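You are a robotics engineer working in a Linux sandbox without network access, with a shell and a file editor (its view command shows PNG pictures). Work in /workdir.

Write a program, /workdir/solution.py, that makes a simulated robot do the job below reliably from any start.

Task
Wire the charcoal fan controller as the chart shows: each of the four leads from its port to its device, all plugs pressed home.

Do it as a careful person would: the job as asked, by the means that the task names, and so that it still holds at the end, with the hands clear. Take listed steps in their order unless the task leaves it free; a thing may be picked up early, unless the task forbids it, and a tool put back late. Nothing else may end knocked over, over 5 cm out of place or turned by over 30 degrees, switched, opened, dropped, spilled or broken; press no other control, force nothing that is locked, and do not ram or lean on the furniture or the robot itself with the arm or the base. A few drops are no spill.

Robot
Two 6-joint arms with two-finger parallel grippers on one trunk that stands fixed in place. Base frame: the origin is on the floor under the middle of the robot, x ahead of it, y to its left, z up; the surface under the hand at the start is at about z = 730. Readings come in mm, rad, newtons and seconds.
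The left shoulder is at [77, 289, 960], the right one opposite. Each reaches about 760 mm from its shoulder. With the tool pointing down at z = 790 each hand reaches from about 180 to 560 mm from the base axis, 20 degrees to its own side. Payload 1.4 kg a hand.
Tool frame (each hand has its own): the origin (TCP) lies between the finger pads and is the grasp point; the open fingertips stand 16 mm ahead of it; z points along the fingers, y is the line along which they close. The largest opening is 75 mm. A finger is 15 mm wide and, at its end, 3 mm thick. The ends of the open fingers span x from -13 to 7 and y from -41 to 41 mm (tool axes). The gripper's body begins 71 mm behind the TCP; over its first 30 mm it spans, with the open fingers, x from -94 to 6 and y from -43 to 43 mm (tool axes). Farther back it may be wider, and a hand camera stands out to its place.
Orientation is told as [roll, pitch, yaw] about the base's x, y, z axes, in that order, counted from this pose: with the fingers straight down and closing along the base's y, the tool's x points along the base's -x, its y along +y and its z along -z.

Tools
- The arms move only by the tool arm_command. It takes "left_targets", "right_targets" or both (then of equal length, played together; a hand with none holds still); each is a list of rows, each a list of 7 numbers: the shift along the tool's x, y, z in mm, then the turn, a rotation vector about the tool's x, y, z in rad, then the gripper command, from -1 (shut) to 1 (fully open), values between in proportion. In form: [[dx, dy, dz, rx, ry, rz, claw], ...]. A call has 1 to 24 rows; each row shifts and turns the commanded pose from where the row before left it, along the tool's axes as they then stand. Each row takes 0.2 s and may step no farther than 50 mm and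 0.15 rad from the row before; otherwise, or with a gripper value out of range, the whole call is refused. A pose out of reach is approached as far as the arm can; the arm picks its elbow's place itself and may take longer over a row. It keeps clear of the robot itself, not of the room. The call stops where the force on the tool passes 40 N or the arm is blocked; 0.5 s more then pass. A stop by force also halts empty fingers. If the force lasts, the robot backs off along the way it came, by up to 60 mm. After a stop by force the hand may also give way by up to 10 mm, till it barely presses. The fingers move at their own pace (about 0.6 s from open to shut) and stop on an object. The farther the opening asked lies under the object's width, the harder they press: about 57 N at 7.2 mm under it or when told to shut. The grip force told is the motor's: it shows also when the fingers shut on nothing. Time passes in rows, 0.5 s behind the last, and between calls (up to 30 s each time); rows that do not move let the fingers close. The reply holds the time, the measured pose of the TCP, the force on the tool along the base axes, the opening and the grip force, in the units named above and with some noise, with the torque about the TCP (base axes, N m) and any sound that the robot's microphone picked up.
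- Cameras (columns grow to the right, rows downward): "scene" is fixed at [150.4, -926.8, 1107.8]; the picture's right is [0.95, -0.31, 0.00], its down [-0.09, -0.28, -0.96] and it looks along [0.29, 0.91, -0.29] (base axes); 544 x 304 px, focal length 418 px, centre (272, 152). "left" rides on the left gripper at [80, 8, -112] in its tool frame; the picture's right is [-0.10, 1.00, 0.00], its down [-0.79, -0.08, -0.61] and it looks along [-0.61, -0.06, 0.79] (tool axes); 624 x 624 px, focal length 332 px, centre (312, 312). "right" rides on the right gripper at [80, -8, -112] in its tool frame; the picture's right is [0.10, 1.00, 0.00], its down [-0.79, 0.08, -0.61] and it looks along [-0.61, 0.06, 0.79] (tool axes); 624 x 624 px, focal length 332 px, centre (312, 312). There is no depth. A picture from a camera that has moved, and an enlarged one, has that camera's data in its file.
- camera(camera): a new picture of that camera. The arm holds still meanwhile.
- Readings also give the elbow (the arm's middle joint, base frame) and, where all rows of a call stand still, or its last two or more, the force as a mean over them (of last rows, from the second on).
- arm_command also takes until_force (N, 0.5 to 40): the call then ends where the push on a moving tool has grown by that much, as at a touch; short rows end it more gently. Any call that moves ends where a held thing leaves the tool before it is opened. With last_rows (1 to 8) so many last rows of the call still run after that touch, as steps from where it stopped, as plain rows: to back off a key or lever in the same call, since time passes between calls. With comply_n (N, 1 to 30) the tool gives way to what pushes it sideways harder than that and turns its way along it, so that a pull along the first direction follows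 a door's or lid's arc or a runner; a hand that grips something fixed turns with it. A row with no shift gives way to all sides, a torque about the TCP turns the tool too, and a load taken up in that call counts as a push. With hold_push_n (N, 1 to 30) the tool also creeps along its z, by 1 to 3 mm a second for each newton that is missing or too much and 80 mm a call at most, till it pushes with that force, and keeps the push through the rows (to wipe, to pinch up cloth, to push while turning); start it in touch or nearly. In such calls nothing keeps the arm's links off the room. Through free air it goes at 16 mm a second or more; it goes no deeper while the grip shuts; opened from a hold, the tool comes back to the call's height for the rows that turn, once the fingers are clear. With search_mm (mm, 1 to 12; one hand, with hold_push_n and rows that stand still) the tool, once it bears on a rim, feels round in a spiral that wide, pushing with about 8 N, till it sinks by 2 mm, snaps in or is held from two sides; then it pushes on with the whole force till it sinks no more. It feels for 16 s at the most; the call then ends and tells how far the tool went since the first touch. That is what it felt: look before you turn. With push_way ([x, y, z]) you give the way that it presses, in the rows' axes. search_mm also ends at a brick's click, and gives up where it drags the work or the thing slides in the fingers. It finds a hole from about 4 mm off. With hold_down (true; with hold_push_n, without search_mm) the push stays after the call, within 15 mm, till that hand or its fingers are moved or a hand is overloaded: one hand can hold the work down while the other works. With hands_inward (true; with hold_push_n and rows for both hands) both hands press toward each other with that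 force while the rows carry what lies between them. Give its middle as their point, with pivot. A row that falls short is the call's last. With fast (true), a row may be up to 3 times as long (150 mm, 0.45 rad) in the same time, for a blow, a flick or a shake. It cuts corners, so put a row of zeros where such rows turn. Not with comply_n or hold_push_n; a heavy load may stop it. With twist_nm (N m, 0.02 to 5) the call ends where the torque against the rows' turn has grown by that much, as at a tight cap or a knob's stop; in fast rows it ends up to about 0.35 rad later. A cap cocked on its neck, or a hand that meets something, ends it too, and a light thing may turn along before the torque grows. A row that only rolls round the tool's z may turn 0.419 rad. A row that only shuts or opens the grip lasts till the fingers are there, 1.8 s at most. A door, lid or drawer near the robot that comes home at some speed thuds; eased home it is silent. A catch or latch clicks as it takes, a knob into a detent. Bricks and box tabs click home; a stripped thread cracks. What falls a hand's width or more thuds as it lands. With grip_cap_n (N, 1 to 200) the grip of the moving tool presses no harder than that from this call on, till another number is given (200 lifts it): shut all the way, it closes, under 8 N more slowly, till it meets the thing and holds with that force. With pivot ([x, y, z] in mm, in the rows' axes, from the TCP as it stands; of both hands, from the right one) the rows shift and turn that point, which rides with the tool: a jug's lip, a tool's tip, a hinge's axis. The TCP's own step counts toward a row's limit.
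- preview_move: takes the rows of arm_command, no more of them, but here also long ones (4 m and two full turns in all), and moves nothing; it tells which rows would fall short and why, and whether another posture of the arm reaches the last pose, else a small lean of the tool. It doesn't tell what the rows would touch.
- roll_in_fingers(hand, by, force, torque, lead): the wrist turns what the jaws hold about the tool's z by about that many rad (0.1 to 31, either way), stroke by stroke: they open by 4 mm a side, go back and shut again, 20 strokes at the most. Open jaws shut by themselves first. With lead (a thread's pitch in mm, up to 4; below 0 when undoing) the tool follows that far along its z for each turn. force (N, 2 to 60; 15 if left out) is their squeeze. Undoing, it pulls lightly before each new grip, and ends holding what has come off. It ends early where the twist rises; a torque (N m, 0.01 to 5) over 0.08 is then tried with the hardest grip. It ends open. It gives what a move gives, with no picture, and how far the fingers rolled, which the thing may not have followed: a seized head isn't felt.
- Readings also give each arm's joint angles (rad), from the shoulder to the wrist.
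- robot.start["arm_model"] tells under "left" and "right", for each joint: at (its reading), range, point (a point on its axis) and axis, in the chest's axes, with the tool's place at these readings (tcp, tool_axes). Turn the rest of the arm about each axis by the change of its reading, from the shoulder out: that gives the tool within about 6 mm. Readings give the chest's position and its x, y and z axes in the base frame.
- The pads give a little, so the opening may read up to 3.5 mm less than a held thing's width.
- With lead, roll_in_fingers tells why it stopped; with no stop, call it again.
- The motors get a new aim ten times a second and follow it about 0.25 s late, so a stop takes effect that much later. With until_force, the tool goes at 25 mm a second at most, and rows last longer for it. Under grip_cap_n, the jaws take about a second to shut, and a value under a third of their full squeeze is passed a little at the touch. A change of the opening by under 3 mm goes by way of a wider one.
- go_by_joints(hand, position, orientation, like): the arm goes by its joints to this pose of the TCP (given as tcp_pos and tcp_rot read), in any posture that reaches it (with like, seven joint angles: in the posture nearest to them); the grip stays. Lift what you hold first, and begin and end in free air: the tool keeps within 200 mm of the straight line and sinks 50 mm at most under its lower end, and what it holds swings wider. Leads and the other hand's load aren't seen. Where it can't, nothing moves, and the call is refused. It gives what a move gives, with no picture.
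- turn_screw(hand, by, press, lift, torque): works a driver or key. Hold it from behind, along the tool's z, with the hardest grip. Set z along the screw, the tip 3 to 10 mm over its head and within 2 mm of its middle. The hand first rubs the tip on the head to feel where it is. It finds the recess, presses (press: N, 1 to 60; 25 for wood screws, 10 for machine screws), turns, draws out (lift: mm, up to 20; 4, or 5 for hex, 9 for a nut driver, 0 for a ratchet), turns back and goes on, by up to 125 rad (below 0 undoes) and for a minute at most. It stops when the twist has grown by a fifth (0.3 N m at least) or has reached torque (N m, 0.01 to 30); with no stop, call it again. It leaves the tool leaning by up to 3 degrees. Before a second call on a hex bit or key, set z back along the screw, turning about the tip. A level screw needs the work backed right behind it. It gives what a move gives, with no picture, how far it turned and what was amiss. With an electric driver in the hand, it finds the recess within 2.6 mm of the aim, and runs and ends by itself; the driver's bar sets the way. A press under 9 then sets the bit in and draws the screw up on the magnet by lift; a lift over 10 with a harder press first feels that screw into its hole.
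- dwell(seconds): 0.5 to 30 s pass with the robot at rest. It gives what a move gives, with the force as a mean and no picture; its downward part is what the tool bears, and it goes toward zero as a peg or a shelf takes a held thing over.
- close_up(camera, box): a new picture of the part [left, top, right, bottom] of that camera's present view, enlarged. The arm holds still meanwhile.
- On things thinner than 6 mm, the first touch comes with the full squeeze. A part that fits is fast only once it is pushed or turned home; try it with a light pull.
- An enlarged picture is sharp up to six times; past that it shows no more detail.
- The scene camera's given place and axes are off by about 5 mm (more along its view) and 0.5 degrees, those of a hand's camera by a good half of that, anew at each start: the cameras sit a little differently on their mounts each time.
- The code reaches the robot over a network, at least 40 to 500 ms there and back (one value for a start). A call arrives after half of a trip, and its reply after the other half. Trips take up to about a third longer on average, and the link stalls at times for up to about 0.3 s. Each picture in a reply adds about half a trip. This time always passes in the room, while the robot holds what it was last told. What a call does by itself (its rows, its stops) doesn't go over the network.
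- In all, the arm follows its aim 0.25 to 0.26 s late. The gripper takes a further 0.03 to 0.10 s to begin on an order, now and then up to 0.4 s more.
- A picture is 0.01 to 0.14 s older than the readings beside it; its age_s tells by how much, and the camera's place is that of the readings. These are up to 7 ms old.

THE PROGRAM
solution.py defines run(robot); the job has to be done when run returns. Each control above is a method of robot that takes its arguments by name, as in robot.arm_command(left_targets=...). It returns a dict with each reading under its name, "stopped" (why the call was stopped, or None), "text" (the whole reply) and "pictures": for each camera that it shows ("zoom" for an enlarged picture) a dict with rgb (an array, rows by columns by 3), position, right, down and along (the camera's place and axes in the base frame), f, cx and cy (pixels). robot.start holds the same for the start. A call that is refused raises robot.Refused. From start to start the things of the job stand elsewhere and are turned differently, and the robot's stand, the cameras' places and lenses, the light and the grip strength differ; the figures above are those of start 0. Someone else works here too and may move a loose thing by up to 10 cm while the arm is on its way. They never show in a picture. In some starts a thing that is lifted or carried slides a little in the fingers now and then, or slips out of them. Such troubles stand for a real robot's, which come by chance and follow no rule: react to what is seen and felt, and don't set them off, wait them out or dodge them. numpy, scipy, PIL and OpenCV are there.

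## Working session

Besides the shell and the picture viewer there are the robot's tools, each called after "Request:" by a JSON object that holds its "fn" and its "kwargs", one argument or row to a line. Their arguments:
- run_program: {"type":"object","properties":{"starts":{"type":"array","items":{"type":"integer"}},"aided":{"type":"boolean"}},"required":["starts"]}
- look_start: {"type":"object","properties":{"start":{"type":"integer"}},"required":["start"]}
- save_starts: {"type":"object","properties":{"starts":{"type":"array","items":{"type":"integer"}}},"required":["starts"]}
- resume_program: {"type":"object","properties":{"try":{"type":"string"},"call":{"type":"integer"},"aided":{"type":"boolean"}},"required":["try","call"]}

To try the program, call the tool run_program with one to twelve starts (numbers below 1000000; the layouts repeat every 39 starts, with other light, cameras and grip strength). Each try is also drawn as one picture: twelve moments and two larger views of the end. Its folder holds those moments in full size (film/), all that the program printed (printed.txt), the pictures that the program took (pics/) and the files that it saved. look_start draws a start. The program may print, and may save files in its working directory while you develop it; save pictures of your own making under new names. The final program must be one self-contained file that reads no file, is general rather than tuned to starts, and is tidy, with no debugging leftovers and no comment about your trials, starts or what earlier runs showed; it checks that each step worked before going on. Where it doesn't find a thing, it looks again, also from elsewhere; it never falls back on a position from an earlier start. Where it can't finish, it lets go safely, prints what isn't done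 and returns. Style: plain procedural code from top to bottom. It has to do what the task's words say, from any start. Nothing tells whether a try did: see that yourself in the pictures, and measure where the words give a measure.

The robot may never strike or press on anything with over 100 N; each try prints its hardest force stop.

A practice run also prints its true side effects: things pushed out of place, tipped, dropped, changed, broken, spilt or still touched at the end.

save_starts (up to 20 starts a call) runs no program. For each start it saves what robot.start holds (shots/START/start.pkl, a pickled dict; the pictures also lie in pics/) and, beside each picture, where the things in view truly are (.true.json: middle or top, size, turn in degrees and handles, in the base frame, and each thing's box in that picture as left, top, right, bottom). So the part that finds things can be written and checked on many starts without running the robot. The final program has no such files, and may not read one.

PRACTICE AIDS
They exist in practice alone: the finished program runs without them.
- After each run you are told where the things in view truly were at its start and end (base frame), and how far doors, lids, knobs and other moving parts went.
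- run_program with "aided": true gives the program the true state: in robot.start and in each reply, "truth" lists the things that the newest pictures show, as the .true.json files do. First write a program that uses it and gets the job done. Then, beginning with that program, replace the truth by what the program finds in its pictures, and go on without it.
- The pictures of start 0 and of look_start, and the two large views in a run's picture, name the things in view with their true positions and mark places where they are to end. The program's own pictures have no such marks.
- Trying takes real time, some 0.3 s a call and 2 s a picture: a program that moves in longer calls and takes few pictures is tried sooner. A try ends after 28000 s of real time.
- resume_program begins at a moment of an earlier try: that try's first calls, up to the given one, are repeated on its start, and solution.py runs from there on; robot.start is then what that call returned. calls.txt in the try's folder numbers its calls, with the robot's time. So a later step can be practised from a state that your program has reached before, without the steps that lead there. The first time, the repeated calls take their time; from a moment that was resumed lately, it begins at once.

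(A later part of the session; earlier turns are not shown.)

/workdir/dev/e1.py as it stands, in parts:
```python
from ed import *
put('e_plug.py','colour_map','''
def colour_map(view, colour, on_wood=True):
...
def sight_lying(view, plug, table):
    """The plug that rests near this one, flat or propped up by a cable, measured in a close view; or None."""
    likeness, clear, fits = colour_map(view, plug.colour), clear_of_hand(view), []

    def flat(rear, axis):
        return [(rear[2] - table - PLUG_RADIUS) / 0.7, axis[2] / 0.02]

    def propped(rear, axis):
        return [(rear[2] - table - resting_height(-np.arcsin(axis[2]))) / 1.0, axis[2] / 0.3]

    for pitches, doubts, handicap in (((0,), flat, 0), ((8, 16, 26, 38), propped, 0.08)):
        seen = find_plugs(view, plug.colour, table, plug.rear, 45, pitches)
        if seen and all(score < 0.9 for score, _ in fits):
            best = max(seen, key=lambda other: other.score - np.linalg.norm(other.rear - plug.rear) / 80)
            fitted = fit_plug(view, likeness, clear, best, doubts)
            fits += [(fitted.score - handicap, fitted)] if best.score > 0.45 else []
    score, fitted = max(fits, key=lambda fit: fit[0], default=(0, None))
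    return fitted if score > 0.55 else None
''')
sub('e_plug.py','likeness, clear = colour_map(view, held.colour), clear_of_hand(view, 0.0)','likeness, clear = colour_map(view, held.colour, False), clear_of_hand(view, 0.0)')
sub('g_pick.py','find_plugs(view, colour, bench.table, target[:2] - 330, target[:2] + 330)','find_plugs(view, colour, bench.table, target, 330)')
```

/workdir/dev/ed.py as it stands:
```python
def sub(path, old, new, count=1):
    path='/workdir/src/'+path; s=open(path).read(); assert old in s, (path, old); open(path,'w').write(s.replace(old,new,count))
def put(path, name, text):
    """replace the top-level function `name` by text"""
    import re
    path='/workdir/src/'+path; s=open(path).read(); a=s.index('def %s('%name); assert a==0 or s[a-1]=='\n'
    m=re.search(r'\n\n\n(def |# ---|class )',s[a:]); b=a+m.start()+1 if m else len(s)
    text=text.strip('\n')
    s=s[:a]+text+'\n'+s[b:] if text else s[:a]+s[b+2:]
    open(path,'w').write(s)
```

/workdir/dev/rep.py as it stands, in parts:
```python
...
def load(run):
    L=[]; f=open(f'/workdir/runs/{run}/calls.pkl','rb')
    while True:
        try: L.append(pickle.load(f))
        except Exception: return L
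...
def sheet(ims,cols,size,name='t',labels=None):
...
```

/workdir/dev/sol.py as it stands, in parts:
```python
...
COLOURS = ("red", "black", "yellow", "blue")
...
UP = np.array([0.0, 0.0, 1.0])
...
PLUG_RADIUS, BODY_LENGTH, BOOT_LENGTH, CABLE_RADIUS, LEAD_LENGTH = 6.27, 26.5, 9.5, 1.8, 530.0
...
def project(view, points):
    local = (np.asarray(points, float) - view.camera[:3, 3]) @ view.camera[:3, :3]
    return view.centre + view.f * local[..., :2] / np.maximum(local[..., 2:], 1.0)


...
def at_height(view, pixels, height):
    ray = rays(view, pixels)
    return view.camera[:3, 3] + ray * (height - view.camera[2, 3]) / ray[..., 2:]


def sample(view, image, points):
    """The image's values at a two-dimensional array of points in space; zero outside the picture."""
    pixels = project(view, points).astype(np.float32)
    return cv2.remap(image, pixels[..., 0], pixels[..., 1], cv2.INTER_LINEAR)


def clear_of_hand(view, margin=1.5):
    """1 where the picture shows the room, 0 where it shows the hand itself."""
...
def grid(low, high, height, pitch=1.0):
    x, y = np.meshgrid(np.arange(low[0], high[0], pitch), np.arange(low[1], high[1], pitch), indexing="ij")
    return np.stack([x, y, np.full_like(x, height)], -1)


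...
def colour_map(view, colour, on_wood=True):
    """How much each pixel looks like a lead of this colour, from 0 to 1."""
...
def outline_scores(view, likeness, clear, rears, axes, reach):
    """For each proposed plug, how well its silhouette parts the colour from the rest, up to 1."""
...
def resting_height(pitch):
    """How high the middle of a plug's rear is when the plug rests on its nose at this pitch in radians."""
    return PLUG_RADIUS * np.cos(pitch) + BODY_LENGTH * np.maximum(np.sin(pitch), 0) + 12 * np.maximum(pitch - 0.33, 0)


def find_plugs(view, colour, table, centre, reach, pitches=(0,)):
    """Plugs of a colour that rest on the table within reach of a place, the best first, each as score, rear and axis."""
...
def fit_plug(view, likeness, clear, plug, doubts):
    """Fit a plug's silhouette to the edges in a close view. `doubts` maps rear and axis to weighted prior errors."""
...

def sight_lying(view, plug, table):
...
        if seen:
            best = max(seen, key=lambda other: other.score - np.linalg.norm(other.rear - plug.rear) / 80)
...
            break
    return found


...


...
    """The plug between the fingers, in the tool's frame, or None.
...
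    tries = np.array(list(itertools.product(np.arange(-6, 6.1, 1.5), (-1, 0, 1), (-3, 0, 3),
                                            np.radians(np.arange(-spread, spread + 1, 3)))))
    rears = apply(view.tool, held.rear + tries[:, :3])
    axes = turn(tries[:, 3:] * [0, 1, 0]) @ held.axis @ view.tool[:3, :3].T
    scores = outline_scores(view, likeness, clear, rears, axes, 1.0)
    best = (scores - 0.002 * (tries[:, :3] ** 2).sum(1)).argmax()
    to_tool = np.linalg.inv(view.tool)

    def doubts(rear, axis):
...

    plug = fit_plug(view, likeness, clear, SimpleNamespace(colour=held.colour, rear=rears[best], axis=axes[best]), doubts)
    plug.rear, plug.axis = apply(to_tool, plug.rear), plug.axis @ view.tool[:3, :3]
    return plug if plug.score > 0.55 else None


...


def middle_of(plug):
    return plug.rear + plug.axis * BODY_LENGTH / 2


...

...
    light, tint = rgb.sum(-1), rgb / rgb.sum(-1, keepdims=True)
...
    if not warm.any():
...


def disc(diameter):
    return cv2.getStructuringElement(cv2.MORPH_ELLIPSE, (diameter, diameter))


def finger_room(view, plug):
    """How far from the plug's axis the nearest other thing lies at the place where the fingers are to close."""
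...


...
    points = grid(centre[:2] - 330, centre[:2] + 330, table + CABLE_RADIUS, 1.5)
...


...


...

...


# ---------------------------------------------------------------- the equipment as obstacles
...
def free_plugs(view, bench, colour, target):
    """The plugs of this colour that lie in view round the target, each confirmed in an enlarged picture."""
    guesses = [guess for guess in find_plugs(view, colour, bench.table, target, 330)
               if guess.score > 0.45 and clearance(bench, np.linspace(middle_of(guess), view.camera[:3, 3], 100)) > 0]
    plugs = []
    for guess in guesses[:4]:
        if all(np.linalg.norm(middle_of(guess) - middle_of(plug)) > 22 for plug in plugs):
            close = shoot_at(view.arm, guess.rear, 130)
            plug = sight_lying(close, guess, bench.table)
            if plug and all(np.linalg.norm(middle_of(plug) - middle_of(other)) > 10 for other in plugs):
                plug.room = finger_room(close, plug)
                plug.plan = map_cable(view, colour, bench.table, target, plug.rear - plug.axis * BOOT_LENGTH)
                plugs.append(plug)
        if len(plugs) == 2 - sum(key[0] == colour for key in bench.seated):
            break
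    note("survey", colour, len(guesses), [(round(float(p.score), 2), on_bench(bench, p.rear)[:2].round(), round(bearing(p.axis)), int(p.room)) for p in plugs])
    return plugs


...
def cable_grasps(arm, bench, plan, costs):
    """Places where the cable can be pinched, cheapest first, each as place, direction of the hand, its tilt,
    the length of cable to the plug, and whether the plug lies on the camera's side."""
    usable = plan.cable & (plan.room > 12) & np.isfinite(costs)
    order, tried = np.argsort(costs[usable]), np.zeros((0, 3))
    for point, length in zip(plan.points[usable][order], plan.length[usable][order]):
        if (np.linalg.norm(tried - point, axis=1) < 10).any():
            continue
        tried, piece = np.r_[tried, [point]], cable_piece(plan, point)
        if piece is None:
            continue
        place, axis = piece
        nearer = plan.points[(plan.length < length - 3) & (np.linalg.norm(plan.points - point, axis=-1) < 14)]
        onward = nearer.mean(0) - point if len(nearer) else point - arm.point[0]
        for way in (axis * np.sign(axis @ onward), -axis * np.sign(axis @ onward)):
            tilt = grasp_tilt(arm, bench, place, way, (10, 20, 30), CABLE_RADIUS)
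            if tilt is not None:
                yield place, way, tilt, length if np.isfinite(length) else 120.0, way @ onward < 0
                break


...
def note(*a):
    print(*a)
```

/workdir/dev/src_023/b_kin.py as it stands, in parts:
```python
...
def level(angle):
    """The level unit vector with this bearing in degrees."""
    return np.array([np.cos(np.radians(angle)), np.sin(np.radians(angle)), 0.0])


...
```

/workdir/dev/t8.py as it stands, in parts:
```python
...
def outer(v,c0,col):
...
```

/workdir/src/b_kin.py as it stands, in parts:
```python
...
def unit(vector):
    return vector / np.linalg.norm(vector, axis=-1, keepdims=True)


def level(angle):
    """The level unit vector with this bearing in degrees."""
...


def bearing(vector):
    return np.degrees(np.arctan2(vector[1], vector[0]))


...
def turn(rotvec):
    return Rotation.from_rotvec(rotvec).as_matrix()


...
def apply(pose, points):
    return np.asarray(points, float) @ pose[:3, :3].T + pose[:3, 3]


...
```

View /workdir/view/t.png

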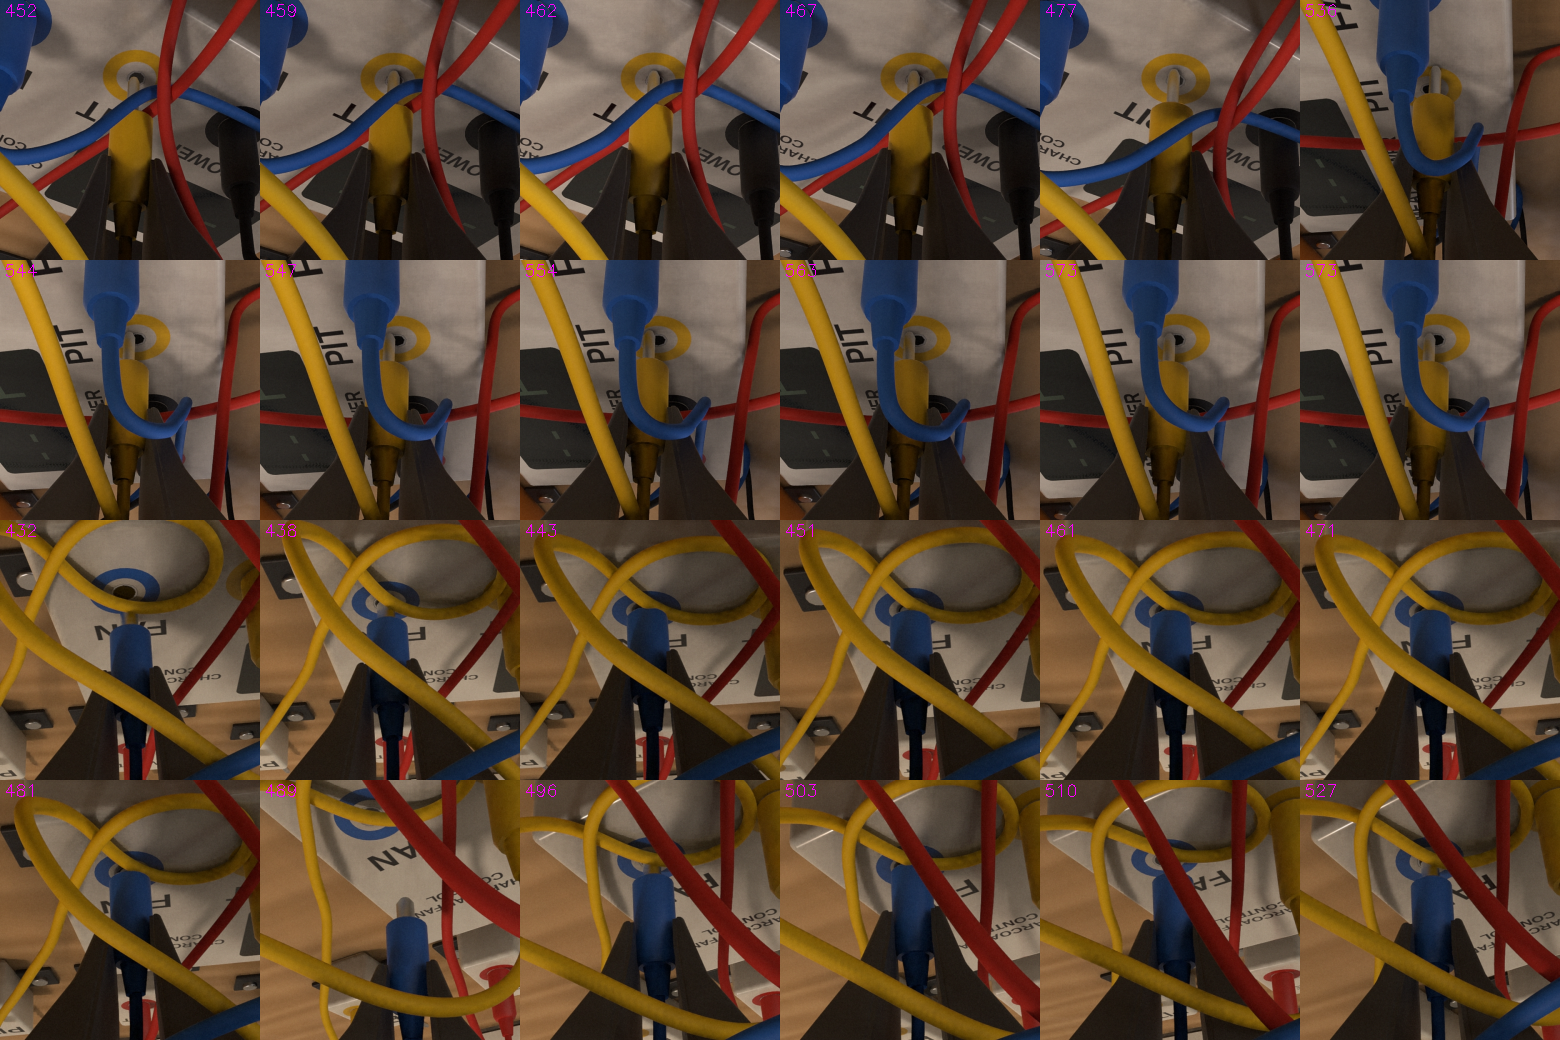

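```bash
cd /workdir/dev; cat > e2.py <<'E'
from ed import *
# ---- perception
put('e_plug.py','bare_table','''
def bare_table(view):
    """1 where the picture shows nothing but the table's wood."""
    rgb = (cv2.GaussianBlur(view.rgb, (0, 0), 0.7 if view.f < 600 else 1.5) + 2) / np.median(view.arm.whites, 0)
    seen = clear_of_hand(view)
    light, tint = rgb.sum(-1), rgb / rgb.sum(-1, keepdims=True)
    warm = (seen > 0) & (np.abs(tint[..., 0] - tint[..., 2] - 0.17) < 0.08)
    if not warm.any():
        return 0 * seen
    return seen * (np.linalg.norm(tint - np.median(tint[warm], 0), axis=-1) < 0.06) * (light > 0.4 * np.median(light[warm]))
''')
put('e_plug.py','finger_room','''
def finger_room(view, plug):
    """How far from the plug's axis the nearest other thing lies at the place where the fingers are to close."""
    along, aside = np.meshgrid(np.arange(-8, 14, 0.75), np.arange(-60, 60, 0.75))
    way = level(bearing(plug.axis))
    points = plug.rear - 2 * UP + along[..., None] * way + aside[..., None] * np.cross(UP, way)
    taken = (sample(view, clear_of_hand(view) - bare_table(view), points) > 0.5).astype(np.uint8)
    return np.abs(aside[(cv2.morphologyEx(taken, cv2.MORPH_OPEN, disc(3)) > 0) & (np.abs(aside) > 10)]).min(initial=60)
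''')
put('e_plug.py','map_cable','''
def map_lead(view, colour, table, centre):
    """A plan of the table round `centre`: its points, this colour's lead, and the distance to everything else."""
    points = grid(centre[:2] - 330, centre[:2] + 330, table + CABLE_RADIUS, 1.5)
    own = (sample(view, colour_map(view, colour) * clear_of_hand(view), points) > 0.4).astype(np.uint8)
    lead = own & (1 - cv2.dilate(cv2.morphologyEx(own, cv2.MORPH_OPEN, disc(15)), disc(9)))
    taken = (sample(view, bare_table(view), points) < 0.5) & (1 - cv2.dilate(lead, disc(5)))
    room = 1.5 * cv2.distanceTransform(1 - cv2.morphologyEx(taken, cv2.MORPH_OPEN, np.ones((2, 2))), cv2.DIST_L2, 5)
    return SimpleNamespace(points=points, lead=points[(lead > 0) & (room > 10)], room=room)
''')
put('e_plug.py','cable_piece','''
def trace_cable(view, colour, start, heading):
    """Follow a cable from a point, through crossings and behind what hides it. Returns its points, 4 mm apart."""
    likeness = colour_map(view, colour) * clear_of_hand(view)
    bends = np.array([-24, -14, -6, 0, 6, 14, 24])
    paths, headings, scores, best = start[None, None], np.array([heading]), np.zeros(1), (0, start[None])
    for _ in range(75):
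        parents = np.repeat(np.arange(len(paths)), len(bends))
        headings = (headings[:, None] + bends).ravel()
        ends = paths[parents, -1] + 4 * level(headings)
        on, left, right = sample(view, likeness, ends + np.multiply.outer([0, 6, -6], level(headings + 90)))
        scores = (scores[:, None] - (bends / 36) ** 2).ravel() + on - 0.6 * np.minimum(left, right) - 0.25
        order = np.argsort(-scores)
        cells = np.round(np.c_[ends[:, :2] / 2, headings / 12])[order]
        kept = order[np.sort(np.unique(cells, axis=0, return_index=True)[1])[:400]]
        paths = np.concatenate([paths[parents[kept]], ends[kept, None]], 1)
        headings, scores = headings[kept], scores[kept]
        if scores[0] > best[0]:
            best = scores[0], paths[0]
    return best[1]


def pinch_quality(view, colour, places, ways, radius):
    """For each place, how surely this colour's lead runs along the way there with bare table on both sides, up to 1."""
    def mean_over(image, offsets):
        along, aside = (steps.reshape(-1, 1) for steps in np.meshgrid(np.linspace(-8, 8, 7), offsets))
        return sample(view, image, places[:, None] + ways[:, None] * along + np.cross(UP, ways)[:, None] * aside).mean(1)

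    on = mean_over(colour_map(view, colour) * clear_of_hand(view), [-0.6 * radius, 0, 0.6 * radius])
    return on * mean_over(bare_table(view), np.outer([1, -1], radius + np.array([3.5, 6, 8.5, 11, 13.5]))) ** 3
''')
sub('b_kin.py','''    return np.array([np.cos(np.radians(angle)), np.sin(np.radians(angle)), 0.0])''','''    return np.stack([np.cos(np.radians(angle)), np.sin(np.radians(angle)), 0.0 * angle], -1)''')
sub('e_plug.py','''    score, fitted = max(fits, key=lambda fit: fit[0], default=(0, None))
    return fitted if score > 0.55 else None''','''    score, fitted = max(fits, key=lambda fit: fit[0], default=(0, None))
    if score <= 0.55:
        return None
    fitted.raised = (fitted is not fits[0][1] or fitted.axis[2] < -0.12) * max(0, fitted.rear[2] - table - PLUG_RADIUS)
    return fitted''')
put('e_plug.py','sight_lying','''
def sight_lying(view, plug, table):
    """The plug that rests near this one, measured in a close view, or None.
    Its cable may prop it up; `foot` is where its rear would be if it lay flat."""
    likeness, clear, found, least = colour_map(view, plug.colour), clear_of_hand(view), None, 0.55
    for pitches, play in (((0,), 0.02), ((8, 16, 26, 38), 0.3)):
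        seen = [other for other in find_plugs(view, plug.colour, table, plug.rear, 45, pitches) if other.score > 0.45]
        if seen:
            best = max(seen, key=lambda other: other.score - np.linalg.norm(other.rear - plug.rear) / 80)
            fitted = fit_plug(view, likeness, clear, best, lambda rear, axis: [
                (rear[2] - table - resting_height(-np.arcsin(axis[2]))) / 0.8, axis[2] / play])
            fitted.foot = fitted.rear - UP * any(pitches) * max(0, fitted.rear[2] - table - PLUG_RADIUS)
            if fitted.score > least:
                found, least = fitted, fitted.score + 0.08
        if least > 0.98:
            break
    return found
''')
put('e_plug.py','sight_held','''
def clear_of_others(view, colour):
    """1 where the picture shows neither the hand nor a lead of another bright colour, which may hide a plug's edge."""
    others = np.max([colour_map(view, other) for other in COLOURS if other not in (colour, "black")], 0)
    return clear_of_hand(view, 0.0) * cv2.erode((others < 0.7).astype(np.float32), disc(9))


def sight_held(view, held, spread, slip=4.0):
    """The plug between the fingers, in the tool's frame, or None.
    It is sought within `spread` degrees of `held`, from which it may have slipped by about `slip` mm."""
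    likeness, clear = colour_map(view, held.colour, False), clear_of_others(view, held.colour)
    tries = np.array(list(itertools.product(np.arange(-6, 6.1, 1.5), (-1, 0, 1), (-3, 0, 3),
                                            np.radians(np.arange(-spread, spread + 1, 3)))))
    rears = apply(view.tool, held.rear + tries[:, :3])
    axes = turn(tries[:, 3:] * [0, 1, 0]) @ held.axis @ view.tool[:3, :3].T
    scores = outline_scores(view, likeness, clear, rears, axes, 1.0)
    best = (scores - 0.002 * (tries[:, :3] ** 2).sum(1)).argmax()
    to_tool = np.linalg.inv(view.tool)

    def doubts(rear, axis):
        return np.r_[(apply(to_tool, rear) - held.rear) / [slip, 0.7, slip], axis @ view.tool[:3, 1] / 0.03]

    plug = fit_plug(view, likeness, clear, SimpleNamespace(colour=held.colour, rear=rears[best], axis=axes[best]), doubts)
    plug.rear, plug.axis = apply(to_tool, plug.rear), plug.axis @ view.tool[:3, :3]
    return plug if plug.score > 0.55 else None


def sight_standing(view, colour, socket):
    """The plug that stands in this socket, or None."""
    likeness, clear = colour_map(view, colour, False), clear_of_others(view, colour)
    rears = socket + UP * BODY_LENGTH + list(itertools.product(range(-5, 6), range(-5, 6), (0, 4)))
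    scores = outline_scores(view, likeness, clear, rears, 0 * rears - UP, 1.0)
    plug = fit_plug(view, likeness, clear, SimpleNamespace(colour=colour, rear=rears[scores.argmax()], axis=-UP),
                    lambda rear, axis: np.r_[(rear - socket - UP * BODY_LENGTH) / 2, axis[:2] / 0.02])
    note("  standing", colour, round(float(scores.max()), 2), round(float(plug.score), 2), plug.rear - socket)
    return plug if plug.score > 0.45 else None
''')
E
python e2.py; ../build.sh y1; cat > t25.py <<'E'
# trace check
from rep import *
import sol,copy
sol.note=lambda *a:None
D=pickle.load(open('lying.pkl','rb')); want=[a.split(':') for a in sys.argv[1:]]; ims=[]; lab=[]
for run,i,c in want:
    v=min([v for v in D if v.run=='023_start'+run and v.kind=='camera'],key=lambda v:abs(v.i-int(i))); w=copy.copy(v); w.rgb=v.rgb.astype(np.float32); b=v.bench
    tgt=at_height(w,[312,160],730); im=cv2.resize(v.rgb,None,fx=2,fy=2,interpolation=cv2.INTER_CUBIC)
    for g in [g for g in find_plugs(w,c,b.table,tgt,330) if g.score>.45 and any(np.linalg.norm(project(v,middle_of(g))-p.px)<16 and p.z<765 for p in v.plugs if p.colour==c)][:2]:
        P=trace_cable(w,c,at_height(w,project(w,g.rear-g.axis*BOOT_LENGTH),b.table+CABLE_RADIUS),bearing(-g.axis))
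        if len(P)<6: continue
        q=pinch_quality(w,c,P[2:-2],unit(P[:-4]-P[4:]),CABLE_RADIUS)
        for p,s in zip(project(w,P[2:-2]),q): cv2.circle(im,tuple((p*2+.5).astype(int).tolist()),2,(0,255,0) if s>.55 else (0,255,255) if s>.3 else (255,0,255),-1)
    ims.append(im[:720]); lab.append('%s:%d'%(run,v.i))
sheet(ims,3,620,labels=lab)
E
OMP_NUM_THREADS=1 python t25.py 13:32:black 13:145:yellow 13:591:yellow 13:370:black 36:337:yellow 17:185:red 17:213:red 25:342:yellow 25:819:yellow 17:34:black 23:414:blue 18:360:yellow
```

```text
(no output)
```

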